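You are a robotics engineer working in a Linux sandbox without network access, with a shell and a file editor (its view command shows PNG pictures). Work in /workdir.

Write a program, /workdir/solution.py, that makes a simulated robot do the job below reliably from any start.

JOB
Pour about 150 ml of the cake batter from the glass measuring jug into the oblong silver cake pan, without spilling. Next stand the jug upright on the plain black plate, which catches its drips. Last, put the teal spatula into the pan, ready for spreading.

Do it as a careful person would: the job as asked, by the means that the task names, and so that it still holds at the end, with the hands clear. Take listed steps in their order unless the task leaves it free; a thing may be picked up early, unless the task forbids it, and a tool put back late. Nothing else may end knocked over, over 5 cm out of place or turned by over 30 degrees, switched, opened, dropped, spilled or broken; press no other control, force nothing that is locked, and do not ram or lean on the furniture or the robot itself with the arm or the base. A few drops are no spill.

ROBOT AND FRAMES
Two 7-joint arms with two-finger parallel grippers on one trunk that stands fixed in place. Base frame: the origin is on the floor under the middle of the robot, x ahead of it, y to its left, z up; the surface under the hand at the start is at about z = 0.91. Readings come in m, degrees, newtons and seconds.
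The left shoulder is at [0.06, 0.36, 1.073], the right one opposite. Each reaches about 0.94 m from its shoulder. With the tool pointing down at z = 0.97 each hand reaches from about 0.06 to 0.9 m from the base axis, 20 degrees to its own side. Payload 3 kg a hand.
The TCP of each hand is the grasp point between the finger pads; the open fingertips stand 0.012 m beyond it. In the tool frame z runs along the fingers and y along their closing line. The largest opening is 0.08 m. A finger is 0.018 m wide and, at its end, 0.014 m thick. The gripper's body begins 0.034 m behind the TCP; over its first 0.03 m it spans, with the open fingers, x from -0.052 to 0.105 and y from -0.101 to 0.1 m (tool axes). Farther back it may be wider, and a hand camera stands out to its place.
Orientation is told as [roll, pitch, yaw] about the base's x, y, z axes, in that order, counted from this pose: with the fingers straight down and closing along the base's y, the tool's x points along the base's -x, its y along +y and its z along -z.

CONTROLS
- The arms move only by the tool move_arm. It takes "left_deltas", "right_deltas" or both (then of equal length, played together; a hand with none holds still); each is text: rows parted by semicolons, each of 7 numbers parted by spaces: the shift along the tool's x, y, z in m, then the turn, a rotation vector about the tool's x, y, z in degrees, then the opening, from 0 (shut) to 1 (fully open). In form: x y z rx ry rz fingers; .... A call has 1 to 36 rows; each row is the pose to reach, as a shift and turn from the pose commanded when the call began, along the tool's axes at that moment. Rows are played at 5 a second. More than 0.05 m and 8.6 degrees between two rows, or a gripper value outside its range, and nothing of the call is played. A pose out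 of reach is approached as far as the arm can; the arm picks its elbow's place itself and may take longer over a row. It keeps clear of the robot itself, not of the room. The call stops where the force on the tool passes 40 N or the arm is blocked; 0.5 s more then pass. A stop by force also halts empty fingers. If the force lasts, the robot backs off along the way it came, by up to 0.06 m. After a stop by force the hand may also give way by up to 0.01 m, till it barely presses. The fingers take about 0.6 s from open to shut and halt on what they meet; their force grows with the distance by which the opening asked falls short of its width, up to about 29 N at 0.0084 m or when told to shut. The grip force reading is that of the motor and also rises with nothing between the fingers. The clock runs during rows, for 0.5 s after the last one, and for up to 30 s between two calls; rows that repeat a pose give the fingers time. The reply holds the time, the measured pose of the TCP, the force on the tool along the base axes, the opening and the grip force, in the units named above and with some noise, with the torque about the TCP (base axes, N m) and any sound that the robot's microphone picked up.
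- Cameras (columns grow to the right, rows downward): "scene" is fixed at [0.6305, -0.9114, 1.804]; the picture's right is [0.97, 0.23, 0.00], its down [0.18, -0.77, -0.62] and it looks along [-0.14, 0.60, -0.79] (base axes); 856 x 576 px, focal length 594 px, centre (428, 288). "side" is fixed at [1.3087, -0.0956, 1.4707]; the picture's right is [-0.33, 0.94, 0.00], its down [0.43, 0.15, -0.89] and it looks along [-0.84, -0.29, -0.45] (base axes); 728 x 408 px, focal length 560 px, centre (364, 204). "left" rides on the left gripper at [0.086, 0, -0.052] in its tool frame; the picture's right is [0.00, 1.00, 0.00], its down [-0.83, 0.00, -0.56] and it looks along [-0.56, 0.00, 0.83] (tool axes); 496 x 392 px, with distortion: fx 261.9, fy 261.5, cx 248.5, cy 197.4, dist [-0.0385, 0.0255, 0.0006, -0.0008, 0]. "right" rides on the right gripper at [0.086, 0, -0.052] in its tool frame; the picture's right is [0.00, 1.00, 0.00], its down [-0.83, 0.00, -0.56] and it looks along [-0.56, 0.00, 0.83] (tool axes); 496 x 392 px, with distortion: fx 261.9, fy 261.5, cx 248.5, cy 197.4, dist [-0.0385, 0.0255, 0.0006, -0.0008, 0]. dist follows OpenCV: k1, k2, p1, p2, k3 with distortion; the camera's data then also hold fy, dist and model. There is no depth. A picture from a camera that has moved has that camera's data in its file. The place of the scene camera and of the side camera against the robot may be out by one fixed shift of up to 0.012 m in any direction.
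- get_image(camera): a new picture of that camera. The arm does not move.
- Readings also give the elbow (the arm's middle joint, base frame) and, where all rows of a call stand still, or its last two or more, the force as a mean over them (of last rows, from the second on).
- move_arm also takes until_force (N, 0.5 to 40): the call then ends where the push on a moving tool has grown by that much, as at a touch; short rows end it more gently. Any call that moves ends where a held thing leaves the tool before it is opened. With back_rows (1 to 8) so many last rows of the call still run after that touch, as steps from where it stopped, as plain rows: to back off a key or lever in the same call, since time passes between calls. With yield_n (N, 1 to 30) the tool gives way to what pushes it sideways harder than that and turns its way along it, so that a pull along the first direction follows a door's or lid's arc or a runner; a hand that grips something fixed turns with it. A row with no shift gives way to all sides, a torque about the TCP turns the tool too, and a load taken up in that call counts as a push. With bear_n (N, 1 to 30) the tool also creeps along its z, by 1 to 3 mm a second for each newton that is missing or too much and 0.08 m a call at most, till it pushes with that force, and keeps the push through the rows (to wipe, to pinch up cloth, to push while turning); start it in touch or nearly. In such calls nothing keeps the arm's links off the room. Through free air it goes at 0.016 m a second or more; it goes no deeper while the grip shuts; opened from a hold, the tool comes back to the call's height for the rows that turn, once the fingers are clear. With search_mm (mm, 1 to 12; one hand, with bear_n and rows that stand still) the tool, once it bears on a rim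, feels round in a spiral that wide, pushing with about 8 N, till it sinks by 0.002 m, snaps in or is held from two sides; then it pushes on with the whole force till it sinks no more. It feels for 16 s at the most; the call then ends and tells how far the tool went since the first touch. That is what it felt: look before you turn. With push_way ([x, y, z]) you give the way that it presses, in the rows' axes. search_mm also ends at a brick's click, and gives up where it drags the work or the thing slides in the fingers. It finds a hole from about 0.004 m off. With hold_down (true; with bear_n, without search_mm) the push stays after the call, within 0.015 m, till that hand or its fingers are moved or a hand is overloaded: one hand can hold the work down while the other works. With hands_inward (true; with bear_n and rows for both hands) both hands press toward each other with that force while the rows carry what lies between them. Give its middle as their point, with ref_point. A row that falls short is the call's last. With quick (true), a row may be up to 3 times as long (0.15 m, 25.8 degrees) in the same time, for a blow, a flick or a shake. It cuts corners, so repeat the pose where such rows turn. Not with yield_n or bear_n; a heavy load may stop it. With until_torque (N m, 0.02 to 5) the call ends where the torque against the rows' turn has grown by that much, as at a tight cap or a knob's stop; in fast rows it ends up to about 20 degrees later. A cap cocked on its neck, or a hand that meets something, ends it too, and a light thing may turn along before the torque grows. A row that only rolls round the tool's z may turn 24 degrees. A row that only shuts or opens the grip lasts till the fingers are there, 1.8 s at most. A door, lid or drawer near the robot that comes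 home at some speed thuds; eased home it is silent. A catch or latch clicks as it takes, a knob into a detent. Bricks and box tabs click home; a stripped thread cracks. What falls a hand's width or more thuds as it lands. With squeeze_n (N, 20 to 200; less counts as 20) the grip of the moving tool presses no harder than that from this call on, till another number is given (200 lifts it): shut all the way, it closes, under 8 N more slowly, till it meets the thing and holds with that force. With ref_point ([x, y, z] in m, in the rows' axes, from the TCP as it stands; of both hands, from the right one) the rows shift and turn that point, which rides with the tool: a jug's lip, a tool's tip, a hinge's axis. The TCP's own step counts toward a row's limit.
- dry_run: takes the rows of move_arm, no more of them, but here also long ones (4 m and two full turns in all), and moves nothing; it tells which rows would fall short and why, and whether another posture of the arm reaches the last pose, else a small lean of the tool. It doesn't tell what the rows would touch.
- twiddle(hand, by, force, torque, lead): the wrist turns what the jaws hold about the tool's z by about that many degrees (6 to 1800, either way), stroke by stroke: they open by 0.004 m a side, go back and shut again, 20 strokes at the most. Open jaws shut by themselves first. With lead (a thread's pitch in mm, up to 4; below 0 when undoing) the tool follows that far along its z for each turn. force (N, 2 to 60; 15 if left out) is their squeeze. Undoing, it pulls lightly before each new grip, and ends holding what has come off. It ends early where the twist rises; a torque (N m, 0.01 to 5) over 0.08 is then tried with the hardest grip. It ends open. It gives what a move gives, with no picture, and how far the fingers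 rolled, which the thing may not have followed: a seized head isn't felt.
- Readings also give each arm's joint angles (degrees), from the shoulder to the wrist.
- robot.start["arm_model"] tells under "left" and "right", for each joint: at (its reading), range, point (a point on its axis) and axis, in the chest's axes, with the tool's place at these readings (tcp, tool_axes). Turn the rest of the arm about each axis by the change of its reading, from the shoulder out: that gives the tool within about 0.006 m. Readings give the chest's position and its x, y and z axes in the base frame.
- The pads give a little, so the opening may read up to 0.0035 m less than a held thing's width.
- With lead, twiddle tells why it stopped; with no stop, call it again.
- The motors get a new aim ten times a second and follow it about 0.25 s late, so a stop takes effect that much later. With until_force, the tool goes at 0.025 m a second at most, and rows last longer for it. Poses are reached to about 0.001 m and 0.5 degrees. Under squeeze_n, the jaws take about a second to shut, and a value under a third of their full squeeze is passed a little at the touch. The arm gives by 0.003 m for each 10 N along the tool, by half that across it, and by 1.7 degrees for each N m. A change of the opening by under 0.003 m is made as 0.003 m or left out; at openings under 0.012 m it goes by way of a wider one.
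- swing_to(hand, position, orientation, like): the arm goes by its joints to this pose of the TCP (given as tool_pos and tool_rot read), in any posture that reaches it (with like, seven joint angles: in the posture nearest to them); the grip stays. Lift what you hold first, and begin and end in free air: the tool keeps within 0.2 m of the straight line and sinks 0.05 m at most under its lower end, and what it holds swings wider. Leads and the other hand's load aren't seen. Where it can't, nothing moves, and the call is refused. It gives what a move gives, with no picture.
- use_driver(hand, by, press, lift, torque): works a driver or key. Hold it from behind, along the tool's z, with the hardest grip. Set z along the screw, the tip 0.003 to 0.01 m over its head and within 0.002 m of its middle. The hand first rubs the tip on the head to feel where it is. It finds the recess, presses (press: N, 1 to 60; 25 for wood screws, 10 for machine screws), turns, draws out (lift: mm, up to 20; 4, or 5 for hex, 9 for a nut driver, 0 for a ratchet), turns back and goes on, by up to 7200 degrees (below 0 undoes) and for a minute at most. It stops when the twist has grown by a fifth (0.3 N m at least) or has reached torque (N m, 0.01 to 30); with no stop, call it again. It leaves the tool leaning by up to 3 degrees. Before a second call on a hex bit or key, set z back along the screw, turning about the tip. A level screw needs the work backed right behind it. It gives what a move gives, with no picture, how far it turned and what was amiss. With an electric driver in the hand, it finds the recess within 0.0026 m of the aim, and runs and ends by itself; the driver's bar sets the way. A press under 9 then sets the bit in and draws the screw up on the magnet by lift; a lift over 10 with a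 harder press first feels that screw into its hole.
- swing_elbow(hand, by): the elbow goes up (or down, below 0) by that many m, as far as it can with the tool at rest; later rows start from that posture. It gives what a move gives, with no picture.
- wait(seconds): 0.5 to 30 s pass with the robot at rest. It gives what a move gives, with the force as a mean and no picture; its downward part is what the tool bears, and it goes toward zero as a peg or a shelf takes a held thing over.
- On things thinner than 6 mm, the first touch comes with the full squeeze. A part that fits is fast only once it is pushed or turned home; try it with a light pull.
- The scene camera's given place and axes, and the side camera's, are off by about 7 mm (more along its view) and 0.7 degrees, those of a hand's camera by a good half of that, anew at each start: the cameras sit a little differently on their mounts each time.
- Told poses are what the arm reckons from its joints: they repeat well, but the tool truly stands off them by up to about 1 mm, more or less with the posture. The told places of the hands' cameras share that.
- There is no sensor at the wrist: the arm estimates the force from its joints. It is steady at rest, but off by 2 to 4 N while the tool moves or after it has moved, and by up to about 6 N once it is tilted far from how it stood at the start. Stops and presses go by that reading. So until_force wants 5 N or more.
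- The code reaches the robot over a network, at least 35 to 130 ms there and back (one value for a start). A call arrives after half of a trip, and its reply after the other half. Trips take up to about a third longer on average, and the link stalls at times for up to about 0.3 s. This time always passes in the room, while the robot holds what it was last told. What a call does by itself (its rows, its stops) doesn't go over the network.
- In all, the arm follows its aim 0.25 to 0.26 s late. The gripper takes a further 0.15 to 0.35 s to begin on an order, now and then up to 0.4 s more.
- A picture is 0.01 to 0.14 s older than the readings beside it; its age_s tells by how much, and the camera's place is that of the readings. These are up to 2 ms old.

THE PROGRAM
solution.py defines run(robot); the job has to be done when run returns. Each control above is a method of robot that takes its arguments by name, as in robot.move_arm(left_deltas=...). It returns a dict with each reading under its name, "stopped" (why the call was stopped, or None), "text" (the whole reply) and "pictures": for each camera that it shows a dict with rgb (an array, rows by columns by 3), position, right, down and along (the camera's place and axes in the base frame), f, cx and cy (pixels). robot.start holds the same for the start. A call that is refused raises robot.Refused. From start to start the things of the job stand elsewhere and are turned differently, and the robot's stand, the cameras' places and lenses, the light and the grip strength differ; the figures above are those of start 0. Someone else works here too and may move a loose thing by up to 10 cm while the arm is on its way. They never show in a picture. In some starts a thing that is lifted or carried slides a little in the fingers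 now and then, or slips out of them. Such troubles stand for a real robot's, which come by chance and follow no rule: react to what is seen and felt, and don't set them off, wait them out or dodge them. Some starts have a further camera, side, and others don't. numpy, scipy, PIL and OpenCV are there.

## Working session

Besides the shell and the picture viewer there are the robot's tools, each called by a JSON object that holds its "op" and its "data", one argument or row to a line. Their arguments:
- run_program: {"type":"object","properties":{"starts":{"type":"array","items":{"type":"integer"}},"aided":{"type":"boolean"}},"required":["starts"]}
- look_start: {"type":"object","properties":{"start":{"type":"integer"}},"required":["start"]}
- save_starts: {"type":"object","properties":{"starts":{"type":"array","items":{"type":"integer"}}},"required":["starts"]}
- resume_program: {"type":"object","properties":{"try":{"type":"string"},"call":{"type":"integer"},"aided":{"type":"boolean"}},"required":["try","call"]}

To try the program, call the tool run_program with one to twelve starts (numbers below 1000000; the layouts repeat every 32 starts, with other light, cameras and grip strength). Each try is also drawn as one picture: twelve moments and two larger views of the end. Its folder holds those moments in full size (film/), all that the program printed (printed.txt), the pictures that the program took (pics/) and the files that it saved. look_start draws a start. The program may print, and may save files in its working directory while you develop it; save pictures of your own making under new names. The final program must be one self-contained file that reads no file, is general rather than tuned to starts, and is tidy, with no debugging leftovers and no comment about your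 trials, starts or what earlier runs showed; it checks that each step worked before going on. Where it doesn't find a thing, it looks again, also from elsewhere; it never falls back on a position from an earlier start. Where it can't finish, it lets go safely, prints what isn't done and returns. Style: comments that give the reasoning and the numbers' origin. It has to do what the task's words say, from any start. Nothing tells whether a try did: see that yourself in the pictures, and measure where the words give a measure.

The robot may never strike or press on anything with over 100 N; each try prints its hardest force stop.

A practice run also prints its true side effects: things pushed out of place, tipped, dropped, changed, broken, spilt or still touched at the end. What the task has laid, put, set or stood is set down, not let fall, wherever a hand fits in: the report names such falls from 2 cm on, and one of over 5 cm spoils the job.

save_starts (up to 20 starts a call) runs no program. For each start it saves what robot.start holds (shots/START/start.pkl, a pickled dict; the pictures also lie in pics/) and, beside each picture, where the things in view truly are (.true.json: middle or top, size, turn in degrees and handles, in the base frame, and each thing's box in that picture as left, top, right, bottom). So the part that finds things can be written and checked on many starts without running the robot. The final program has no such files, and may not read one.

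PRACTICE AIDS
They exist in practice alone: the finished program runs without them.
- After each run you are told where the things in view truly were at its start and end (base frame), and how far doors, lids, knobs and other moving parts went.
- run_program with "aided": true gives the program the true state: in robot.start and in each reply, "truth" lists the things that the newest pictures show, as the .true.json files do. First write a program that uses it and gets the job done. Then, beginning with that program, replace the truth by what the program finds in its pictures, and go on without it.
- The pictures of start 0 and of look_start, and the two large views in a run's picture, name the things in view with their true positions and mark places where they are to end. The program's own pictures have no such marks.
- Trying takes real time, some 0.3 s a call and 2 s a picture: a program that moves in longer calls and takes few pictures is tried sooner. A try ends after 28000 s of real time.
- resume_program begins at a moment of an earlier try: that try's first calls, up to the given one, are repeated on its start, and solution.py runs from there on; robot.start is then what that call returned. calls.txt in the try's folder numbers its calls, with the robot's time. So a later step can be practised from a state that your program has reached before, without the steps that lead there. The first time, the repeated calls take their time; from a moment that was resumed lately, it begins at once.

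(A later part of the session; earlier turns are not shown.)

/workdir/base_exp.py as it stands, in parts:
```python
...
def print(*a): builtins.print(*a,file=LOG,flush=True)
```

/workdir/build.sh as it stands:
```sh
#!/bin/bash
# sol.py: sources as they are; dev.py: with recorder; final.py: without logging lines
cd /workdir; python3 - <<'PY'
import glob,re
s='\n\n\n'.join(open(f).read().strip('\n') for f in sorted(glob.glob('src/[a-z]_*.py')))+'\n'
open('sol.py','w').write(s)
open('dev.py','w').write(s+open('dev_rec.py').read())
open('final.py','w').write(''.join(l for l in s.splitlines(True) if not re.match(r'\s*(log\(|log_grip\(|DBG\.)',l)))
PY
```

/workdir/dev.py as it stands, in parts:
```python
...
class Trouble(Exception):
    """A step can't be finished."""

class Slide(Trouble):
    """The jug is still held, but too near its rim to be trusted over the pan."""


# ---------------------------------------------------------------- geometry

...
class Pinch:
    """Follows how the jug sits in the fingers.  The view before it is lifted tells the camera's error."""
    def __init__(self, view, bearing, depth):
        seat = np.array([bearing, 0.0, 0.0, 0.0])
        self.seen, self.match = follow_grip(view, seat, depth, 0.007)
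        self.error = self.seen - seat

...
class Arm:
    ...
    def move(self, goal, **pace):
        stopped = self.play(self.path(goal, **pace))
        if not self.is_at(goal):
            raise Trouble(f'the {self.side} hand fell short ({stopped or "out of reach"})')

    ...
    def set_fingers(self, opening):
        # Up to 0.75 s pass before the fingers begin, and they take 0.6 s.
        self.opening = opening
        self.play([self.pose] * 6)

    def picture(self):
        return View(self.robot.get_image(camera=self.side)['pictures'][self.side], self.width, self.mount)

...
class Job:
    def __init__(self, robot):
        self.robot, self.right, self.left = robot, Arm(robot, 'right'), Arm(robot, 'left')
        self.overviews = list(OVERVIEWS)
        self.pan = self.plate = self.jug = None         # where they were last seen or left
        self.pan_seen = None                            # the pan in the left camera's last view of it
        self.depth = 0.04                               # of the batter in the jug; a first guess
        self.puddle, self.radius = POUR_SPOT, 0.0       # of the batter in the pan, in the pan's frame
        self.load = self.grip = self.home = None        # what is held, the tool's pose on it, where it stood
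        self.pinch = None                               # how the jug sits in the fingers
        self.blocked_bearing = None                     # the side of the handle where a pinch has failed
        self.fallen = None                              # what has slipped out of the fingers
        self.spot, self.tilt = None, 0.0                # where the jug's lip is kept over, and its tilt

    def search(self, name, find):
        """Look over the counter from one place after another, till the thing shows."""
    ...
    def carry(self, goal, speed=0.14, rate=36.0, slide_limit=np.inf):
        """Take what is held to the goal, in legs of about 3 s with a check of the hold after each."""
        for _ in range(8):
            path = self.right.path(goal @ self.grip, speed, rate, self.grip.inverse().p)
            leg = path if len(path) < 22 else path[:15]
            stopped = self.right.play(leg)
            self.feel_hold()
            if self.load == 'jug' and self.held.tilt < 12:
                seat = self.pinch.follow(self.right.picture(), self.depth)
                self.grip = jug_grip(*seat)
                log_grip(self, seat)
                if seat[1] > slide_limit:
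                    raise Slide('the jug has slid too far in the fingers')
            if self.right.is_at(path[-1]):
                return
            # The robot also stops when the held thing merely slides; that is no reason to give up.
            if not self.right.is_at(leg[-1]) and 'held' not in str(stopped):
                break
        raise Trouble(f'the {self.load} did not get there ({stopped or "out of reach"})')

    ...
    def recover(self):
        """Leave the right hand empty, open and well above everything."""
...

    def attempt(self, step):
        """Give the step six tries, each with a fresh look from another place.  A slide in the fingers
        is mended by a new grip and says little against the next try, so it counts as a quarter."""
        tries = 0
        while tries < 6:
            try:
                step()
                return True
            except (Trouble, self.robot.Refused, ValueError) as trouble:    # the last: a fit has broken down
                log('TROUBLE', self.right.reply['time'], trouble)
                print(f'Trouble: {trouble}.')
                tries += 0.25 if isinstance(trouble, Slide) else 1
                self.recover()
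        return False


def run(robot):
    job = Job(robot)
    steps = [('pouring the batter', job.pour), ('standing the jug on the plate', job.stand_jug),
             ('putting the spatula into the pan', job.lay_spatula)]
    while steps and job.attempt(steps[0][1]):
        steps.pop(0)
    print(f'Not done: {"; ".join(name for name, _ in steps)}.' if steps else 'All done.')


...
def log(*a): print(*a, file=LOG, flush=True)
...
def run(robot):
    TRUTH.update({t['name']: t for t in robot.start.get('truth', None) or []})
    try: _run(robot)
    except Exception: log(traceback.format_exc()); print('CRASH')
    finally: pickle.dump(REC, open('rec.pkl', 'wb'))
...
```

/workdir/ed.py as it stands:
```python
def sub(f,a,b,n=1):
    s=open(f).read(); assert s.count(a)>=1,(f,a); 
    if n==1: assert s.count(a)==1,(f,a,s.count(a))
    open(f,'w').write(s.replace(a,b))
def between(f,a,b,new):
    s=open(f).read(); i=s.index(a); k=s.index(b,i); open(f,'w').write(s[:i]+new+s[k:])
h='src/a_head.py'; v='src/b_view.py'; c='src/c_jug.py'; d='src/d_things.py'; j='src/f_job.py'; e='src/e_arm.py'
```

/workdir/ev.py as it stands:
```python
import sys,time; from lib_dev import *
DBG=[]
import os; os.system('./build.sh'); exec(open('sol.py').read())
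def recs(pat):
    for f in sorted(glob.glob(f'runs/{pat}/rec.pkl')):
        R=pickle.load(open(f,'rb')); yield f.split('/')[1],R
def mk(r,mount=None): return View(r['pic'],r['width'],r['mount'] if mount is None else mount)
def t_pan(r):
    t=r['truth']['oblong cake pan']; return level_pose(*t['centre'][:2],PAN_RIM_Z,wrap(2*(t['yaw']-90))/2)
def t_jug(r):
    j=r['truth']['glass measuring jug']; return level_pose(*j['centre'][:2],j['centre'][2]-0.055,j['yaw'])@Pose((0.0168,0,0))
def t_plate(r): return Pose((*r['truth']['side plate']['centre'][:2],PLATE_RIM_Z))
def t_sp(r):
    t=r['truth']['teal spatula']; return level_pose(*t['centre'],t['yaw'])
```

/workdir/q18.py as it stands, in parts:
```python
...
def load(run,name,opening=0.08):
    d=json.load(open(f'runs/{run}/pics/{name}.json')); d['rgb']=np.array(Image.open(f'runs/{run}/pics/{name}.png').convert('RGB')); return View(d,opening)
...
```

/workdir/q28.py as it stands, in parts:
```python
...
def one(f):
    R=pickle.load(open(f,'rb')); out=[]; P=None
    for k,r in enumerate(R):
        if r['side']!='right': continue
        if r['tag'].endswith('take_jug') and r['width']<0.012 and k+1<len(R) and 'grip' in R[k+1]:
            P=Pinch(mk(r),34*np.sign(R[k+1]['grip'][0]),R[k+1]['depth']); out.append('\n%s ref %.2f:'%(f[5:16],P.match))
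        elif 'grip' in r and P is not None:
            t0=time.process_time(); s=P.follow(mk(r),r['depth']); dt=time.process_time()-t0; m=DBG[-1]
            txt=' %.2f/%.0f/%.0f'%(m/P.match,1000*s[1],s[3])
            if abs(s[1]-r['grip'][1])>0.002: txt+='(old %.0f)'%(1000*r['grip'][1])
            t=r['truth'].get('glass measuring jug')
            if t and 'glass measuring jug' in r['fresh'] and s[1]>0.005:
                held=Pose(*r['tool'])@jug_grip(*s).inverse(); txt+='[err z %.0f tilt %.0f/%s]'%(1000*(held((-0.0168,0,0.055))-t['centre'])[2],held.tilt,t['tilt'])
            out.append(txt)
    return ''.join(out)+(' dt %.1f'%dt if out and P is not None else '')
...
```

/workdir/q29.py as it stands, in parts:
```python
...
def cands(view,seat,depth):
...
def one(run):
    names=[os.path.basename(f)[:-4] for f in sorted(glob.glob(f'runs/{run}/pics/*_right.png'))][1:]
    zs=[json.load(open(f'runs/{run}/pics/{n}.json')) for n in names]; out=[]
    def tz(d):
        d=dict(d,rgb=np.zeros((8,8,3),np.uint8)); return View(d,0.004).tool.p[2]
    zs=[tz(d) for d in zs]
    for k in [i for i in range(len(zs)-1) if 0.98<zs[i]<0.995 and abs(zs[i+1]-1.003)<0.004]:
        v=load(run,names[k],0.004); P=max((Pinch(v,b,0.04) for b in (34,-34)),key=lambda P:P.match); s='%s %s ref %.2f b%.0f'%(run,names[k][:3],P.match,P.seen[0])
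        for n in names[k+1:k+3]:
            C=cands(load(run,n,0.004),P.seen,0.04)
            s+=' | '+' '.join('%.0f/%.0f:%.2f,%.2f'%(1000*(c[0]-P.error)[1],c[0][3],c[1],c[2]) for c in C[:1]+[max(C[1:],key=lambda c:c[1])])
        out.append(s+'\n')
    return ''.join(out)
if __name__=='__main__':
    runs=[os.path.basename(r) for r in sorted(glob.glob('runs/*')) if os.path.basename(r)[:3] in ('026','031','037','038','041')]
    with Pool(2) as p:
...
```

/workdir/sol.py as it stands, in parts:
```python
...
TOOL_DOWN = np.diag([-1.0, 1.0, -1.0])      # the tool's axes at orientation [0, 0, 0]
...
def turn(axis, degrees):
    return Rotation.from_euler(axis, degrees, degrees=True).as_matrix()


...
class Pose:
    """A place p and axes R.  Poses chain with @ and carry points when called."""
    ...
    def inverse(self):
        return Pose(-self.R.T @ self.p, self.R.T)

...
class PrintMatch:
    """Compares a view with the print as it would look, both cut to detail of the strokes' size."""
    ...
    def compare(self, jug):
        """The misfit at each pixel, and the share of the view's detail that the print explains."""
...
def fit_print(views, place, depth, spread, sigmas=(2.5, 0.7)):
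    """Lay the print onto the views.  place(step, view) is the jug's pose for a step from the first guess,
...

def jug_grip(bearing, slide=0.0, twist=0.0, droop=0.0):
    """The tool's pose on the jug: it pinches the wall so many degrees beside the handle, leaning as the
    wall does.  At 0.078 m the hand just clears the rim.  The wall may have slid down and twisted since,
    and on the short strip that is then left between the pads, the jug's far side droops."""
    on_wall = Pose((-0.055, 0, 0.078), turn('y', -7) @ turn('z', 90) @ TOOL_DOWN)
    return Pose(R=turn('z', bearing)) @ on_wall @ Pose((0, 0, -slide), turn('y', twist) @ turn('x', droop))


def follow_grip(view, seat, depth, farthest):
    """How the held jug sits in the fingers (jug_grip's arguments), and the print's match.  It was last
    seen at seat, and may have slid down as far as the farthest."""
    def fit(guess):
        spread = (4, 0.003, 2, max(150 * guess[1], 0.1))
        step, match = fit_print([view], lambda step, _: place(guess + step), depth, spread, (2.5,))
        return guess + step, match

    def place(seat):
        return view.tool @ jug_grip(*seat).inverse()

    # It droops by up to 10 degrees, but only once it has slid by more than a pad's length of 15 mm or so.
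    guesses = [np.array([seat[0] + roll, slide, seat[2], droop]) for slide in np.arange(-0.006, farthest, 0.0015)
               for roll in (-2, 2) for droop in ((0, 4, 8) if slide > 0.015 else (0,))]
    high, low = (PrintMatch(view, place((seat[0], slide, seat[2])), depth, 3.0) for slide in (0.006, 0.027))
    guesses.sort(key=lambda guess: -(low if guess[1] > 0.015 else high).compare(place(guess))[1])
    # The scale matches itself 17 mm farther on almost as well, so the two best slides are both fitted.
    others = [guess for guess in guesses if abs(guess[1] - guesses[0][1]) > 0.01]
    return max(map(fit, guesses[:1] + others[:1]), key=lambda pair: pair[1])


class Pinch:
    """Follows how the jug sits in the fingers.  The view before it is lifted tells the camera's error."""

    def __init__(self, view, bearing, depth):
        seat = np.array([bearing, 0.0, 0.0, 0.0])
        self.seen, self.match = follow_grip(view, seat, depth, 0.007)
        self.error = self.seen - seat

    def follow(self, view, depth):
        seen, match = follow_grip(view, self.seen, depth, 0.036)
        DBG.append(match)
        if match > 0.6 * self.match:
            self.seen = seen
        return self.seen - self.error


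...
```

```bash
cd /workdir; python3 - <<'EOF'
from ed import *
between(c, "def jug_grip(bearing, slide=0.0, twist=0.0, droop=0.0):", "class Pinch:", '''def jug_grip(bearing, slide=0.0, twist=0.0, droop=0.0):
    """The tool's pose on the jug: it pinches the wall so many degrees beside the handle, leaning as the
    wall does.  At 0.078 m the hand just clears the rim.  The wall may have slid down and twisted since.
    After 15 mm the pads hold so little of it that the jug droops, by up to a degree for each further mm."""
    on_wall = Pose((-0.055, 0, 0.078), turn('y', -7) @ turn('z', 90) @ TOOL_DOWN)
    slip = Pose((0, 0, -slide), turn('y', twist) @ turn('x', droop * 1000 * max(slide - 0.015, 0)))
    return Pose(R=turn('z', bearing)) @ on_wall @ slip


def follow_grip(view, seat, depth, farthest):
    """How the held jug sits in the fingers (jug_grip's arguments), and the print's match.  It was last
    seen at seat, and may have slid down as far as the farthest."""
    def fit(guess):
        step, match = fit_print([view], lambda step, _: place(guess + step), depth, (4, 0.003, 2, 0.3), (2.5,))
        return guess + step, match

    def place(seat):
        return view.tool @ jug_grip(*seat).inverse()

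    guesses = [np.array([seat[0] + roll, slide, seat[2], droop]) for slide in np.arange(-0.006, farthest, 0.0015)
               for roll in (-2, 2) for droop in ((0, 0.4, 0.8) if slide > 0.018 else (0,))]
    high, low = (PrintMatch(view, place((seat[0], slide, seat[2])), depth, 3.0) for slide in (0.006, 0.027))
    guesses.sort(key=lambda guess: -(low if guess[1] > 0.018 else high).compare(place(guess))[1])
    # The scale matches itself 17 mm farther on almost as well, so the two best slides are both fitted.
    others = [guess for guess in guesses if abs(guess[1] - guesses[0][1]) > 0.01]
    return max(map(fit, guesses[:1] + others[:1]), key=lambda pair: pair[1])


''')
s=open('q28.py').read().replace("%.0f/%.0f'%(m/P.match","%.0f/%.1f'%(m/P.match"); open('q28.py','w').write(s)
s=open('q29.py').read()
i=s.index("            C=cands("); k=s.index("        out.append(s")
s=s[:i]+"            seat=P.follow(load(run,n,0.004),0.04); s+=' | %.0f/%.1f:%.2f'%(1000*seat[1],seat[3],DBG[-1])\n"+s[k:]
s=s.replace("('026','031','037','038','041')","('031','037','038')").replace("out.append(s+'\\n')","out.append(s+' ;; ')").replace("return ''.join(out)","return ''.join(out)+'\\n'")
open('q30.py','w').write(s)
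EOF
time timeout 280 python3 q28.py 025; time timeout 280 python3 q30.py
```

```text
025_start34 ref 0.62: 1.11/1/0.0 0.94/2/0.0 1.05/2/0.0 0.89/2/0.0 1.06/2/0.0 1.21/2/0.0 1.21/2/0.0 1.18/2/0.0 dt 1.5
025_start36 ref 0.65: 1.03/0/0.0 1.04/0/0.0 0.95/0/0.0 0.90/0/0.0 0.92/0/0.0 0.94/0/0.0 dt 1.7
025_start39 ref 0.79: 0.95/1/0.0 0.97/1/0.0 0.91/1/0.0 0.92/1/0.0 0.95/1/0.0 0.97/1/0.0 0.97/1/0.0 dt 1.8
025_start40 ref 0.75: 0.95/1/0.0 1.02/1/0.0 1.09/2/0.0 0.93/2/0.0 0.93/1/0.0 1.02/1/0.0 1.01/1/0.0 1.02/1/0.0 dt 1.5
025_start41 ref 0.84: 0.95/1/0.0 1.01/1/0.0 0.91/1/0.0 0.92/1/0.0 0.87/1/0.0 0.92/1/0.0 0.93/1/0.0 0.94/1/0.0 dt 1.8
025_start43 ref 0.67: 1.13/1/0.0 1.00/1/0.0 1.10/1/0.0 1.02/1/0.0(old 18) 0.92/1/0.0 1.04/1/0.0 0.99/1/0.0 1.09/1/0.0
025_start43 ref 0.75: 1.08/1/0.0 1.01/1/0.0 0.94/24/0.3(old 12)[err z 2 tilt 5/5] 0.87/34/0.0(old 12)[err z -1 tilt 1/1] 0.88/34/0.0(old 12)[err z -1 tilt 1/2] 0.89/27/0.3(old 17)[err z 3 tilt 3/1]
025_start43 ref 0.80: 0.96/1/0.0 1.02/1/0.0 1.02/1/0.0 0.96/1/0.0 0.72/1/0.0 0.77/1/0.0 0.82/1/0.0 0.80/1/0.0 dt 1.6
025_start44 ref 0.74: 0.96/1/0.0 0.99/1/0.0 0.95/1/0.0 0.96/1/0.0 1.00/1/0.0 1.04/1/0.0 1.03/1/0.0 dt 1.7
025_start49 ref 0.70: 0.90/1/0.0 0.95/1/0.0 1.01/1/0.0 0.95/1/0.0 1.04/1/0.0 1.13/1/0.0 1.13/1/0.0 1.13/1/0.0 dt 1.6
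026_start33 ref 0.72: 0.98/1/0.0 0.99/1/0.0 0.86/1/0.0 0.88/1/0.0 0.96/1/0.0 1.03/1/0.0 1.01/1/0.0 dt 2.2
026_start35 ref 0.80: 0.95/3/0.0 0.95/4/0.0 0.89/5/0.0[err z -4 tilt 0/2] 0.82/2/0.0 0.94/2/0.0 0.94/2/0.0 0.94/2/0.0 dt 1.8
026_start38 ref 0.71: 1.07/2/0.0 1.02/2/0.0 1.06/3/0.0 1.01/3/0.0 0.98/2/0.0 1.03/2/0.0 1.04/2/0.0 1.02/2/0.0 dt 1.7
026_start42 ref 0.57: 0.84/1/0.0 0.55/1/0.0 1.04/1/0.0 1.15/1/0.0 1.28/1/0.0 1.25/1/0.0 1.25/1/0.0 dt 1.9
026_start45 ref 0.72: 1.02/1/0.0 1.08/1/0.0 1.02/1/0.0 0.99/1/0.0 1.03/1/0.0 1.06/1/0.0 1.03/1/0.0 dt 1.8
041_start74 ref 0.62: 1.00/1/0.0 0.62/2/0.0 0.94/2/0.0 1.19/1/0.0 1.27/1/0.0 1.25/1/0.0 1.24/1/0.0 1.24/1/0.0 1.24/1/0.0 dt 1.9
041_start81 ref 0.74: 0.96/2/0.0 0.93/29/0.4(old 2) 0.92/28/0.5(old 2) 0.93/29/0.4(old 2) 0.94/27/0.2(old 37) 1.02/29/0.3(old 41) 0.98/29/0.3(old 42) 0.99/30/0.2(old 43) dt 2.3031_start20 051 ref 0.64 b-31 | 1/0.0:0.65 | 1/0.0:0.70 ;; 
031_start21 033 ref 0.74 b-33 | 1/0.0:0.75 | 1/0.0:0.78 ;; 
031_start22 033 ref 0.69 b-34 | 1/0.0:0.63 | 1/0.0:0.69 ;; 
031_start23 039 ref 0.14 b29 | 1/0.0:0.17 | 1/0.0:0.12 ;; 
031_start24 044 ref 0.72 b-35 | 1/0.0:0.67 | 1/0.0:0.70 ;; 
031_start25 033 ref 0.69 b-31 | 2/0.0:0.63 | 2/0.0:0.10 ;; 031_start25 093 ref 0.69 b-31 | 2/0.0:0.63 | 2/0.0:0.74 ;; 
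037_start61 039 ref 0.78 b-34 | 1/0.0:0.69 | 1/0.0:0.76 ;; 
037_start64 033 ref 0.81 b-30 | 1/0.0:0.79 | 1/0.0:0.81 ;; 
037_start65 033 ref 0.68 b-36 | 1/0.0:0.62 | 1/0.0:0.64 ;; 
037_start66 047 ref 0.71 b-34 | 1/0.0:0.65 | 1/0.0:0.68 ;; 
037_start67 033 ref 0.83 b-33 | 1/0.0:0.82 | 2/0.0:0.84 ;; 
037_start68 033 ref 0.09 b34 | 0/0.0:0.08 | 0/0.0:0.09 ;; 
037_start69 040 ref 0.19 b27 | 0/0.0:0.21 | 1/0.0:0.25 ;; 
037_start70 033 ref 0.66 b-33 | 1/0.0:0.67 | 18/0.7:0.69 ;; 037_start70 103 ref 0.66 b-33 | 1/0.0:0.66 | 1/0.0:0.68 ;; 
037_start71 033 ref 0.65 b-31 | 20/0.2:0.68 | 11/0.0:0.62 ;; 037_start71 101 ref 0.67 b-31 | 1/0.0:0.73 | 1/0.0:0.71 ;; 
037_start72 033 ref 0.40 b-30 | -15/0.0:0.72 | -15/0.0:0.68 ;; 
037_start82 033 ref 0.74 b-34 | 1/0.0:0.75 | 1/0.0:0.78 ;; 
037_start91 040 ref 0.59 b-38 | 18/-0.0:0.53 | 16/-0.1:0.55 ;; 037_start91 108 ref 0.59 b-38 | 1/0.0:0.61 | 1/0.0:0.60 ;; 
038_start73 033 ref 0.77 b-32 | 1/0.0:0.74 | 1/0.0:0.77 ;; 
038_start74 040 ref 0.79 b-32 | 2/0.0:0.74 | 2/0.0:0.03 ;; 038_start74 101 ref 0.78 b-32 | 2/0.0:0.75 | 2/0.0:0.51 ;; 038_start74 166 ref 0.46 b-32 | 1/0.0:0.49 | 22/0.5:0.57 ;; 038_start74 220 ref 0.32 b33 | 17/-0.1:0.31 | 17/-0.1:0.31 ;; 038_start74 272 ref 0.44 b33 | 1/0.0:0.46 | 27/0.1:0.42 ;; 038_start74 326 ref 0.40 b33 | 17/-0.0:0.30 | 17/0.0:0.30 ;; 
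038_start75 033 ref 0.70 b-31 | 2/0.0:0.63 | 2/0.0:0.66 ;; 
038_start76 033 ref 0.73 b-33 | 1/0.0:0.70 | 1/0.0:0.71 ;; 
038_start77 033 ref 0.69 b-36 | 1/0.0:0.69 | 1/0.0:0.74 ;; 
038_start78 040 ref 0.70 b-35 | 1/0.0:0.67 | 1/0.0:0.78 ;; 
038_start79 033 ref 0.76 b-32 | 1/0.0:0.72 | 1/0.0:0.77 ;; 
038_start80 044 ref 0.75 b-31 | 1/0.0:0.75 | 1/0.0:0.80 ;; 
038_start81 086 ref 0.80 b-36 | 3/0.0:0.74 | 4/0.0:0.72 ;; 
038_start83 033 ref 0.69 b-34 | 1/0.0:0.64 | 1/0.0:0.73 ;; 
real	2m6.655s
user	3m58.754s
sys	0m1.513s

real	1m39.385s
user	3m8.163s
sys	0m2.357s
```

```bash
cd /workdir; python3 - <<'EOF'
from ed import *
sub(c,"for slide in np.arange(-0.006, farthest, 0.0015)","for slide in np.arange(-0.009, farthest, 0.0015)")
sub(c,"follow_grip(view, seat, depth, 0.007)","follow_grip(view, seat, depth, 0.009)")
EOF
./build.sh; awk 'length>120' final.py; cat > dev_sp3.py <<'EOF'

def _run(robot):
    job = Job(robot)
    job.right.mount = np.array([-1.8, -3.0, 3.7, 3.1, -8.9, 3.7]) / 1000
    job.pan = job.search('pan', find_pan)
    job.fallen = 'spatula'
    log('==== RESULT', job.attempt(job.lay_spatula), TRUTH.get('teal spatula'))
EOF
cat dev.py dev_sp3.py > solution.py
```

```text
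(no output)
```

{"op": "resume_program", "data": {
  "try": "038_start81",
  "call": 207,
  "aided": true
}}

```text
start 81: the program ran to its end; ended at 275 s after 58 calls; force stops 0; side effects: none; picture: runs/043_start81/film.png
truly, at the start (base frame, m): glass measuring jug middle [0.567, -0.409, 0.965], turned 71.0 degrees; oblong cake pan middle [0.665, -0.132, 0.953], turned 93.0 degrees; side plate middle [0.883, -0.422, 0.92], turned 174.0 degrees; teal spatula middle [0.424, -0.365, 0.915], turned 91.0 degrees; hand mixer speed slider middle [0.455, -0.642, 1.065], slid to 0.0 (shut 0.0, open 0.012); beater eject button middle [0.424, -0.645, 1.064], slid to -0.0 (shut 0.0, open 0.004); hand mixer middle [0.42, -0.654, 0.985], turned 95.0 degrees; measuring spoon middle [0.516, -0.728, 0.929], turned -65.0 degrees
truly, at the end (base frame, m): glass measuring jug middle [0.868, -0.433, 0.971], turned 29.0 degrees; oblong cake pan middle [0.665, -0.132, 0.953], turned 93.0 degrees; side plate middle [0.883, -0.422, 0.92], turned 174.0 degrees; teal spatula middle [0.662, -0.137, 0.933], turned 160.0 degrees; far left burner knob middle [0.535, 0.369, 0.926], turned to 0.0 degrees (shut 0.0, open 200.0)
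truly, parts that move: hand mixer speed slider slides from 0 (shut) to 12 (open) mm: 0 at the start, 0 to 0 on the way, 0 at the end; beater eject button slides from 0 (shut) to 4 (open) mm: -0 at the start, -0 to -0 on the way, -0 at the end; far left burner knob turns from 0 (shut) to 200 (open) degrees: 0 at the start, 0 to 0 on the way, 0 at the end; top peninsula drawer slides from 0 (shut) to 475 (open) mm: 0 at the start, 0 to 0 on the way, 0 at the end; second peninsula drawer slides from 0 (shut) to 475 (open) mm: 0 at the start, 0 to 0 on the way, 0 at the end; oven temperature dial turns from 0 (shut) to 260 (open) degrees: 0 at the start, 0 to 0 on the way, 0 at the end
```

```bash
cd /workdir; cut -c1-260 runs/043_start81/log.txt; cp dev.py solution.py
```

```text
pan [0.1 1.6 yaw 0.2] right camera V 146.6
in pan? [-1.0 -2.2 yaw 0.0 z -5 tilt 0/1]
spatula [-0.1 -0.9 yaw 0.0 z 10 tilt 0/1] ['[1.0 1.8 yaw 0.0 z 10 tilt 0/1]', '[-2.8 -0.0 yaw -1.0 z 10 tilt 0/1]'] [-1.0 1.3 yaw -0.5 z -3 tilt 2/1] [0.78 0.84]
  touch 0.3 [1.0, 1.1, 1.2]
closed on spatula 0.0134 [ 0.5101 -0.3425  0.9233]
  made room -0.05 [ 0.5357 -0.4015  0.9851]
spatula [-0.9 -0.9 yaw 0.0 z 11 tilt 0/2] ['[-2.0 0.2 yaw 0.0 z -4 tilt 0/2]', '[-3.8 -0.0 yaw -1.0 z 11 tilt 0/2]'] [-1.5 0.8 yaw -0.5 z -3 tilt 2/2] [0.7  0.86]
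  pre-grasp [0.025 0.    0.007] 0 [0.5 -3.2 yaw -0.5 z -4 tilt 0/2] [0.62 0.9 ]
  touch 0.3 [0.6, 1.3, 0.8]
closed on spatula 0.0143 [ 0.5158 -0.3569  0.9233]
left [0.5326 0.0262 1.289 ] [0.4 -5.1 yaw -0.4] (np.float64(0.67), np.float64(0.78)) true-in-hand [ 7. -0.  4.] tilt 2 w 0.0140
  touch 0.2 [1.2, 1.0, 1.4]
set down spatula [ 0.  -0.   1.2] 0.3 [1.0, 2.0, 0.2]
pan [-0.1 1.5 yaw 0.2] right camera V 0.9
in pan? [0.7 0.2 yaw 1.0 z -3 tilt 0/1]
==== RESULT True {'name': 'teal spatula', 'centre': [0.662, -0.137, 0.933], 'size': [0.311, 0.058, 0.011], 'yaw': 160.0, 'tilt': 1, 'foot_top_z': [0.927, 0.94]}
```

{"op": "resume_program", "data": {
  "try": "038_start74",
  "call": 42,
  "aided": true
}}

```text
start 74: the program ran to its end; ended at 250 s after 216 calls; force stops 0; side effects: measuring jug tipped; spilled 97 ml or g; measuring jug was dropped, not set down; something was spilt; picture: runs/044_start74/film.png
truly, at the start (base frame, m): glass measuring jug middle [0.592, -0.42, 0.965], turned -152.0 degrees; oblong cake pan middle [0.665, -0.132, 0.953], turned 93.0 degrees; side plate middle [0.908, -0.459, 0.92], turned 92.0 degrees; teal spatula middle [0.417, -0.394, 0.915], turned 89.0 degrees; hand mixer speed slider middle [0.455, -0.642, 1.065], slid to 0.0 (shut 0.0, open 0.012); beater eject button middle [0.424, -0.645, 1.064], slid to -0.0 (shut 0.0, open 0.004); hand mixer middle [0.42, -0.654, 0.985], turned 95.0 degrees; measuring spoon middle [0.516, -0.728, 0.929], turned -65.0 degrees; ornate teaspoon middle [0.505, -0.791, 0.931], turned -25.0 degrees
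truly, at the end (base frame, m): glass measuring jug middle [0.671, -0.467, 0.956], turned -125.0 degrees; oblong cake pan middle [0.665, -0.132, 0.953], turned 93.0 degrees; side plate middle [0.908, -0.459, 0.92], turned 92.0 degrees; teal spatula middle [0.417, -0.394, 0.915], turned 89.0 degrees; hand mixer speed slider middle [0.455, -0.642, 1.065], slid to 0.0 (shut 0.0, open 0.012); hand mixer middle [0.42, -0.654, 0.985], turned 95.0 degrees; clear bowl cover middle [0.74, -0.841, 1.142], turned 90.0 degrees; far left burner knob middle [0.535, 0.369, 0.926], turned to 0.0 degrees (shut 0.0, open 200.0); stand mixer whisk middle [0.74, -0.847, 1.314], turned to 0.0 degrees (shut 0.0, open 360.0); measuring spoon middle [0.516, -0.728, 0.929], turned -65.0 degrees; large measuring cup middle [0.624, -0.753, 0.942], turned 61.0 degrees; steel mixer bowl middle [0.732, -0.816, 1.029], turned 109.0 degrees
truly, parts that move: hand mixer speed slider slides from 0 (shut) to 12 (open) mm: 0 at the start, 0 to 0 on the way, 0 at the end; beater eject button slides from 0 (shut) to 4 (open) mm: -0 at the start, -0 to -0 on the way, -0 at the end; top peninsula drawer slides from 0 (shut) to 475 (open) mm: 0 at the start, 0 to 0 on the way, 0 at the end; second peninsula drawer slides from 0 (shut) to 475 (open) mm: 0 at the start, 0 to 0 on the way, 0 at the end; far left burner knob turns from 0 (shut) to 200 (open) degrees: 0 at the start, 0 to 0 on the way, 0 at the end; stand mixer whisk turns from 0 (shut) to 360 (open) degrees: 0 at the start, 0 to 0 on the way, 0 at the end
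Trouble: the jug is not where it seemed to be.
Trouble: the jug is not where it seemed to be.
Trouble: the jug is not where it seemed to be.
Trouble: the jug is not where it seemed to be.
Trouble: the jug is not where it seemed to be.
Trouble: the jug is not where it seemed to be.
Not done: pouring the batter; standing the jug on the plate; putting the spatula into the pan.
```

```bash
cd /workdir; python3 - <<'EOF'
from ed import *
sub(h, '''

class Slide(Trouble):
    """The jug is still held, but too near its rim to be trusted over the pan."""
''', '')
between(j, "    def attempt(self, step):", "\n\ndef run(robot)", '''    def attempt(self, step):
        """Give the step six tries, each with a fresh look from another place."""
        for _ in range(6):
            try:
                step()
                return True
            except (Trouble, self.robot.Refused, ValueError) as trouble:    # the last: a fit has broken down
                log('TROUBLE', self.right.reply['time'], trouble)
                print(f'Trouble: {trouble}.')
                self.recover()
        return False
''')
sub(j, '''                if seat[1] > slide_limit:
                    raise Slide('the jug has slid too far in the fingers')''', '''                # A jug that has slid is put back for a fresh grip.  If that hasn't helped twice, it is carried
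                # as it hangs: the top of its wall still bears it, though with less to spare.
                if seat[1] > slide_limit and self.regrips < 2:
                    self.regrips += 1
                    raise Trouble('the jug has slid too far in the fingers')''')
sub(j, "        self.pinch = None                               # how the jug sits in the fingers\n", "        self.pinch, self.regrips = None, 0              # how the jug sits in the fingers; how often it slid\n")
EOF
./build.sh; awk 'length>120' final.py; cat > dev_high.py <<'EOF'

_init = Pinch.__init__; JOB = []
def _pinch(self, view, bearing, depth):
    _init(self, view, bearing, depth)
    a = JOB[0].right
    a.set_fingers(0.02); a.move(a.pose @ Pose((0, 0, -0.026)), speed=0.03); a.set_fingers(0.0)
    self.follow(a.picture(), depth); JOB[0].regrips = 2
Pinch.__init__ = _pinch
_jinit = Job.__init__
def _job(self, robot): _jinit(self, robot); JOB.append(self)
Job.__init__ = _job
_carry = Job.carry
def _carry2(self, goal, **kw):
    if self.load == 'jug': self.grip = jug_grip(*(self.pinch.seen - self.pinch.error))
    _carry(self, goal, **kw)
Job.carry = _carry2
Job.lay_spatula = lambda self: None
EOF
cat dev.py dev_high.py > solution.py
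```

```text
(no output)
```

{"op": "run_program", "data": {
  "starts": [74,29],
  "aided": true
}}

```text
start 74: the program ran to its end; ended at 146 s after 133 calls; force stops 0; side effects: none; picture: runs/045_start74/film.png
truly, at the start (base frame, m): glass measuring jug middle [0.592, -0.42, 0.965], turned -152.0 degrees; oblong cake pan middle [0.665, -0.132, 0.953], turned 93.0 degrees; side plate middle [0.908, -0.459, 0.92], turned 92.0 degrees; teal spatula middle [0.417, -0.394, 0.915], turned 89.0 degrees; hand mixer speed slider middle [0.455, -0.642, 1.065], slid to 0.0 (shut 0.0, open 0.012); beater eject button middle [0.424, -0.645, 1.064], slid to -0.0 (shut 0.0, open 0.004); hand mixer middle [0.42, -0.654, 0.985], turned 95.0 degrees; measuring spoon middle [0.516, -0.728, 0.929], turned -65.0 degrees; ornate teaspoon middle [0.505, -0.791, 0.931], turned -25.0 degrees
truly, at the end (base frame, m): glass measuring jug middle [0.895, -0.466, 0.971], turned 27.0 degrees; oblong cake pan middle [0.665, -0.132, 0.953], turned 93.0 degrees; side plate middle [0.908, -0.459, 0.92], turned 92.0 degrees; teal spatula middle [0.417, -0.394, 0.915], turned 89.0 degrees; clear bowl cover middle [0.74, -0.841, 1.142], turned 90.0 degrees; steel mixer bowl middle [0.732, -0.816, 1.029], turned 109.0 degrees; white glass mixing bowl middle [1.04, -0.75, 0.976], turned 90.0 degrees; hand mixer speed slider middle [0.455, -0.642, 1.065], slid to 0.0 (shut 0.0, open 0.012); far left burner knob middle [0.535, 0.369, 0.926], turned to 0.0 degrees (shut 0.0, open 200.0); large measuring cup middle [0.624, -0.753, 0.942], turned 61.0 degrees; stand mixer whisk middle [0.74, -0.847, 1.314], turned to 0.0 degrees (shut 0.0, open 360.0);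 leaf-patterned plate middle [0.586, -0.772, 0.922], turned 100.0 degrees
truly, parts that move: hand mixer speed slider slides from 0 (shut) to 12 (open) mm: 0 at the start, 0 to 0 on the way, 0 at the end; beater eject button slides from 0 (shut) to 4 (open) mm: -0 at the start, -0 to -0 on the way, -0 at the end; far left burner knob turns from 0 (shut) to 200 (open) degrees: 0 at the start, 0 to 0 on the way, 0 at the end; stand mixer whisk turns from 0 (shut) to 360 (open) degrees: 0 at the start, 0 to 0 on the way, 0 at the end; top peninsula drawer slides from 0 (shut) to 475 (open) mm: 0 at the start, 0 to 0 on the way, 0 at the end; second peninsula drawer slides from 0 (shut) to 475 (open) mm: 0 at the start, 0 to 0 on the way, 0 at the end; oven temperature dial turns from 0 (shut) to 260 (open) degrees: 0 at the start, 0 to 0 on the way, 0 at the end
Poured 148 ml.
All done.

start 29: the program ran to its end; ended at 149 s after 144 calls; force stops 0; side effects: none; picture: runs/045_start29/film.png
truly, at the start (base frame, m): glass measuring jug middle [0.61, -0.418, 0.965], turned 90.0 degrees; oblong cake pan middle [0.665, -0.082, 0.953], turned 93.0 degrees; side plate middle [0.853, -0.409, 0.92], turned -125.0 degrees; teal spatula middle [0.417, -0.344, 0.915], turned 89.0 degrees; hand mixer speed slider middle [0.455, -0.592, 1.065], slid to 0.0 (shut 0.0, open 0.012); beater eject button middle [0.424, -0.595, 1.064], slid to -0.0 (shut 0.0, open 0.004); hand mixer middle [0.42, -0.604, 0.985], turned 95.0 degrees; milk pan middle [0.739, 0.215, 0.973], turned -135.0 degrees; measuring spoon middle [0.516, -0.678, 0.929], turned -65.0 degrees
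truly, at the end (base frame, m): glass measuring jug middle [0.84, -0.416, 0.971], turned 30.0 degrees; oblong cake pan middle [0.665, -0.082, 0.953], turned 93.0 degrees; side plate middle [0.853, -0.409, 0.92], turned -125.0 degrees; teal spatula middle [0.417, -0.344, 0.915], turned 89.0 degrees; hand mixer speed slider middle [0.455, -0.592, 1.065], slid to 0.0 (shut 0.0, open 0.012); clear bowl cover middle [0.74, -0.791, 1.142], turned 90.0 degrees; steel mixer bowl middle [0.732, -0.766, 1.029], turned 109.0 degrees; beater eject button middle [0.424, -0.595, 1.064], slid to -0.0 (shut 0.0, open 0.004); large measuring cup middle [0.624, -0.703, 0.942], turned 61.0 degrees; stand mixer whisk middle [0.74, -0.797, 1.314], turned to 0.0 degrees (shut 0.0, open 360.0); white glass mixing bowl middle [1.04, -0.7, 0.976], turned 90.0 degrees; leaf-patterned plate middle [0.586, -0.722, 0.922], turned 100.0 degrees; measuring spoon middle [0.516, -0.678, 0.929], turned -65.0 degrees; hand mixer middle [0.42, -0.604, 0.985], turned 95.0 degrees; far left burner knob middle [0.535, 0.419, 0.926], turned to 0.0 degrees (shut 0.0, open 200.0)
truly, parts that move: hand mixer speed slider slides from 0 (shut) to 12 (open) mm: 0 at the start, 0 to 0 on the way, 0 at the end; beater eject button slides from 0 (shut) to 4 (open) mm: -0 at the start, -0 to -0 on the way, -0 at the end; far left burner knob turns from 0 (shut) to 200 (open) degrees: 0 at the start, 0 to 0 on the way, 0 at the end; stand mixer whisk turns from 0 (shut) to 360 (open) degrees: 0 at the start, 0 to 0 on the way, 0 at the end
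Poured 149 ml.
All done.
```

```bash
cd /workdir; cp final.py solution.py; for s in 74 29; do grep -E "hold|set down|touch|STOP|standing|short" runs/045_start$s/log.txt | cut -c1-170; grep puddle runs/045_start$s/log.txt | awk 'NR%6==1' | cut -c1-150; done
```

```text
  hold t 48.6 match 0.66 slide 28.4 bearing -35.2 twist -0.8 droop 0.0 true-in-hand [-2.  2.  3.] tilt 1 w 0.0038
  hold t 52.7 match 0.47 slide 23.4 bearing -33.7 twist -0.7 droop 0.3 true-in-hand [ 0. -1. -1.] tilt 2 w 0.0040
  hold t 58.9 match 0.66 slide 29.0 bearing -34.7 twist -0.0 droop 0.0 true-in-hand [-2.  1.  3.] tilt 1 w 0.0040
  hold t 104.4 match 0.70 slide 24.9 bearing -33.9 twist 0.1 droop 0.1 true-in-hand [-1. -0.  0.] tilt 1 w 0.0036
  hold t 110.1 match 0.78 slide 25.6 bearing -34.2 twist 0.0 droop 0.1 true-in-hand [-1.  1.  1.] tilt 0 w 0.0036
  hold t 115.7 match 0.74 slide 25.3 bearing -33.9 twist 0.2 droop 0.1 true-in-hand [-1.  0.  0.] tilt 0 w 0.0036
short 0 0
  hold t 120.0 match 0.77 slide 25.8 bearing -34.2 twist 0.1 droop 0.1 true-in-hand [-1.  0.  0.] tilt 1 w 0.0036
  hold t 124.5 match 0.74 slide 25.5 bearing -34.0 twist 0.3 droop 0.1 true-in-hand [-1.  0.  0.] tilt 1 w 0.0036
short 0 0
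  hold t 129.3 match 0.76 slide 26.2 bearing -34.3 twist 0.2 droop 0.1 true-in-hand [-0.  1.  0.] tilt 1 w 0.0036
  touch -0.6 [1.4, 2.0, -3.4]
set down jug [ 0.4 -0.9 -0.3] 0.5 [1.5, 2.2, -4.0]
standing jug [-0.6 1.0 yaw -0.4] match 0.75
  puddle t 63.7 tilt 35.0 V 0.3 share 0.00 [-39.  16.] true-in-hand [-2.  2.  4.] tilt 35 w 0.0036
  puddle t 75.0 tilt 55.0 V 3.0 share 0.87 [-65.   8.] true-in-hand [-1.  1.  3.] tilt 55 w 0.0036
  puddle t 81.2 tilt 59.3 V 59.6 share 1.00 [-54.   6.] true-in-hand [-2.  1.  4.] tilt 59 w 0.0036
  puddle t 87.6 tilt 66.4 V 111.0 share 1.00 [-55.   3.] true-in-hand [-1.  1.  3.] tilt 66 w 0.0036
  puddle t 93.7 tilt 67.5 V 138.7 share 1.00 [-55.   3.] true-in-hand [-2.  1.  4.] tilt 67 w 0.0036
  hold t 49.3 match 0.69 slide 28.3 bearing -34.0 twist -0.1 droop 0.0 true-in-hand [-1.  1.  2.] tilt 1 w 0.0040
  hold t 53.3 match 0.70 slide 23.1 bearing -33.1 twist -0.6 droop 0.3 true-in-hand [ 1.  1. -2.] tilt 1 w 0.0040
  hold t 58.6 match 0.70 slide 29.9 bearing -34.4 twist -0.2 droop 0.0 true-in-hand [-3.  3.  3.] tilt 1 w 0.0040
  hold t 64.3 match 0.61 slide 23.2 bearing -33.4 twist -1.0 droop 0.4 true-in-hand [ 1.  1. -2.] tilt 1 w 0.0040
  hold t 109.4 match 0.64 slide 26.1 bearing -34.1 twist 3.5 droop 0.1 true-in-hand [-0.  1. -1.] tilt 5 w 0.0036
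  hold t 115.7 match 0.75 slide 28.3 bearing -34.1 twist 3.3 droop 0.0 true-in-hand [-1.  2.  2.] tilt 2 w 0.0036
  hold t 120.6 match 0.74 slide 28.4 bearing -34.3 twist 3.2 droop 0.0 true-in-hand [-1.  2.  1.] tilt 1 w 0.0036
short 0 0
  hold t 124.7 match 0.74 slide 27.4 bearing -33.9 twist 3.3 droop 0.1 true-in-hand [-0.  2.  0.] tilt 1 w 0.0036
  hold t 129.1 match 0.74 slide 29.0 bearing -34.2 twist 3.4 droop 0.0 true-in-hand [-1.  3.  2.] tilt 1 w 0.0036
short 0 0
  hold t 133.0 match 0.74 slide 25.9 bearing -33.7 twist 3.2 droop 0.1 true-in-hand [ 0.  2. -1.] tilt 1 w 0.0036
  touch 1.4 [1.2, 0.4, -3.8]
set down jug [-1.5 -1.2  1.4] 0.8 [1.0, 0.4, -4.8]
standing jug [1.2 0.1 yaw -0.2] match 0.78
  puddle t 68.9 tilt 35.0 V 130.6 share 0.07 [-73. -23.] true-in-hand [ 4.  3. -2.] tilt 31 w 0.0036
  puddle t 78.9 tilt 55.0 V 140.2 share 0.05 [-72. -21.] true-in-hand [ 4.  2. -2.] tilt 51 w 0.0036
  puddle t 84.2 tilt 63.9 V 35.9 share 1.00 [-52.  -1.] true-in-hand [ 4.  3. -2.] tilt 59 w 0.0036
  puddle t 89.5 tilt 70.0 V 71.3 share 1.00 [-52.  -3.] true-in-hand [ 4.  3. -2.] tilt 65 w 0.0036
  puddle t 94.9 tilt 73.9 V 113.2 share 1.00 [-52.  -4.] true-in-hand [ 4.  3. -3.] tilt 69 w 0.0036
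  puddle t 100.1 tilt 74.3 V 142.0 share 1.00 [-53.  -4.] true-in-hand [ 4.  3. -3.] tilt 70 w 0.0036
```

```bash
cd /workdir; cp final.py final_046.py; cp final.py solution.py; python3 -m pyflakes solution.py 2>&1 | head; python3 -c "import solution"; grep -nE "log\(|DBG|TRUTH|open\(" solution.py; diff final_037.py solution.py
```

```text
python3.13: No module named pyflakes
97:        self.light = np.log(blur(self.rgb[..., 0], 0.7) + 15)
469:        green = np.log(blur(view.rgb[..., 1], 0.6) + 15)
503c503
< def jug_grip(bearing, slide=0.0, twist=0.0):
---
> def jug_grip(bearing, slide=0.0, twist=0.0, droop=0.0):
505c505,506
<     wall does.  At 0.078 m the hand just clears the rim; the wall may have slid down and twisted since."""
---
>     wall does.  At 0.078 m the hand just clears the rim.  The wall may have slid down and twisted since.
>     After 15 mm the pads hold so little of it that the jug droops, by up to a degree for each further mm."""
507c508,509
<     return Pose(R=turn('z', bearing)) @ on_wall @ Pose((0, 0, -slide), turn('y', twist))
---
>     slip = Pose((0, 0, -slide), turn('y', twist) @ turn('x', droop * 1000 * max(slide - 0.015, 0)))
>     return Pose(R=turn('z', bearing)) @ on_wall @ slip
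514c516
<         step, match = fit_print([view], lambda step, _: place(guess + step), depth, (4, 0.003, 2), (2.5,))
---
>         step, match = fit_print([view], lambda step, _: place(guess + step), depth, (4, 0.003, 2, 0.3), (2.5,))
519a522,525
>     guesses = [np.array([seat[0] + roll, slide, seat[2], droop]) for slide in np.arange(-0.009, farthest, 0.0015)
>                for roll in (-2, 2) for droop in ((0, 0.4, 0.8) if slide > 0.018 else (0,))]
>     high, low = (PrintMatch(view, place((seat[0], slide, seat[2])), depth, 3.0) for slide in (0.006, 0.027))
>     guesses.sort(key=lambda guess: -(low if guess[1] > 0.018 else high).compare(place(guess))[1])
521,524d526
<     coarse = PrintMatch(view, place((seat[0], 0.008, seat[2])), depth, 3.0)
<     guesses = [np.array([seat[0] + roll, slide, seat[2]])
<                for slide in np.arange(-0.006, farthest, 0.0015) for roll in (-2, 2)]
<     guesses.sort(key=lambda guess: -coarse.compare(place(guess))[1])
533,534c535,536
<         seat = np.array([bearing, 0.0, 0.0])
<         self.seen, self.match = follow_grip(view, seat, depth, 0.007)
---
>         seat = np.array([bearing, 0.0, 0.0, 0.0])
>         self.seen, self.match = follow_grip(view, seat, depth, 0.009)
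538c540
<         seen, match = follow_grip(view, self.seen, depth, 0.042)
---
>         seen, match = follow_grip(view, self.seen, depth, 0.036)
838a841,844
>     def nudge(self, shift):
>         """Shift the tool slowly, and stop at 10 N: well over the reading's error and a light thing's friction."""
>         self.play(self.path(self.pose.shifted(shift), speed=0.025), until_force=10)
> 
881a888
> HANDLE_SPOTS = np.arange(-16, 4) / 100      # from that point toward the blade: where the handle can be gripped
928c935
<         self.pinch = None                               # how the jug sits in the fingers
---
>         self.pinch, self.regrips = None, 0              # how the jug sits in the fingers; how often it slid
980,982c987,992
<                 bearing, slide, twist = self.pinch.follow(self.right.picture(), self.depth)
<                 self.grip = jug_grip(bearing, slide, twist)
<                 if slide > slide_limit:
---
>                 seat = self.pinch.follow(self.right.picture(), self.depth)
>                 self.grip = jug_grip(*seat)
>                 # A jug that has slid is put back for a fresh grip.  If that hasn't helped twice, it is carried
>                 # as it hangs: the top of its wall still bears it, though with less to spare.
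>                 if seat[1] > slide_limit and self.regrips < 2:
>                     self.regrips += 1
1210,1214c1220,1222
<     def push_clear(self, spatula, shift):
<         """Beside the pan the hand has no room across the handle, but it has along it.  So the shut fingers
<         push the spatula by one end, that far along its length."""
<         way = np.sign(shift) * spatula.R[:, 0]
<         # The fingers come down 10 mm off its end, with the camera on the side away from the pan.
---
>     def pushing_pose(self, spatula, way):
>         """Beside the pan the hand may have no room across the handle, and yet have it along it.  So the shut
>         fingers stand 10 mm off the spatula's end, with the camera on the side away from the pan."""
1216c1224
<         tool = max((tool_pose(spot, spatula.yaw + side) for side in (-90, 90)),
---
>         return max((tool_pose(spot, spatula.yaw + side) for side in (-90, 90)),
1218,1219c1226,1228
<         if not hand_fits(tool, self.pan):
<             raise Trouble('there is no room for the hand beside the pan')
---
> 
>     def stand_fingers(self, tool):
>         """Bring the shut fingers down onto the counter."""
1225,1227c1234,1252
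<         goal = self.right.pose.shifted((abs(shift) + 0.01) * way)
<         self.right.play(self.right.path(goal, speed=0.025), until_force=10)
<         self.right.move(self.right.pose.shifted(0.1 * UP - 0.005 * way), speed=0.1)
---
> 
>     def make_room(self, spatula, axes):
>         """Slide the spatula along its length, the shortest way that frees its balance point with 15 mm to spare.
>         It is drawn by its handle where the hand fits on that, and else pushed by its end."""
>         for miss in sorted(np.arange(-50, 51) / 100, key=abs):
>             if not hand_fits(spatula @ spatula_grip(axes, miss), self.pan):
>                 continue
>             way, length = np.sign(miss) * turn('z', spatula.yaw)[:, 0], abs(miss) + 0.015
>             if HANDLE_SPOTS[0] <= miss <= HANDLE_SPOTS[-1]:
>                 self.grip_spatula(spatula, axes)
>                 self.right.nudge(length * way + 0.002 * UP)
>                 self.let_go(0.03)
>             elif hand_fits(self.pushing_pose(spatula, way), self.pan):
>                 self.stand_fingers(self.pushing_pose(spatula, way))
>                 self.right.nudge((length + 0.01) * way)
>             else:
>                 continue
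>             self.right.move(self.right.pose.shifted(0.1 * UP - 0.005 * way), speed=0.1)
>             return
1230c1255,1256
<         """Close the fingers on the handle, as near its balance point as the pan leaves room for the hand."""
---
>         """Within 15 mm of its balance point the spatula stays level in the fingers.  If it lies low down
>         beside the pan, so close that the hand doesn't fit there, it is moved first."""
1232,1236c1258,1260
<         free = [miss for miss in np.arange(-50, 51) / 100 if hand_fits(spatula @ spatula_grip(axes, miss), self.pan)]
<         miss = min(free, key=abs, default=0.0)
<         # Within 15 mm of that point it stays level in the fingers.  Else it is first moved, with 15 mm to spare.
<         if abs(miss) > 0.015 and spatula.p[2] < COUNTER_Z + 0.01:
<             self.push_clear(spatula, miss + 0.015 * np.sign(miss))
---
>         cramped = not any(hand_fits(spatula @ spatula_grip(axes, miss), self.pan) for miss in (-0.01, 0, 0.01))
>         if cramped and spatula.p[2] < COUNTER_Z + 0.03 and PAN_RIM.distance(self.pan.inverse()(spatula.p)) > 0:
>             self.make_room(spatula, axes)
1237a1262,1265
>         self.grip_spatula(spatula, axes)
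> 
>     def grip_spatula(self, spatula, axes):
>         """Close the fingers on the handle, as near its balance point as the pan leaves room for the hand."""
1239c1267
<         choices = product(np.arange(-16, 4) / 100, (0, -7, 7))
---
>         choices = product(HANDLE_SPOTS, (0, -7, 7))
1249,1252c1277,1282
<         seen = refit_spatula(self.right.picture(), spatula)
<         # From the handle's side the fingers hide the blade, and the check is left to their closing.
<         if axes[0, 0] > 0 and (seen is None or apart(seen, spatula) > MOVED):
<             raise Trouble('the spatula was moved')
---
>         # From the handle's side the fingers hide the blade, and over 20 mm down the handle it is out of the
>         # picture.  There this last look is of no use, and the check is left to the fingers' closing.
>         if axes[0, 0] > 0 and miss > -0.025:
>             seen = refit_spatula(self.right.picture(), spatula)
>             if seen is None or apart(seen, spatula) > MOVED:
>                 raise Trouble('the spatula was moved')
```

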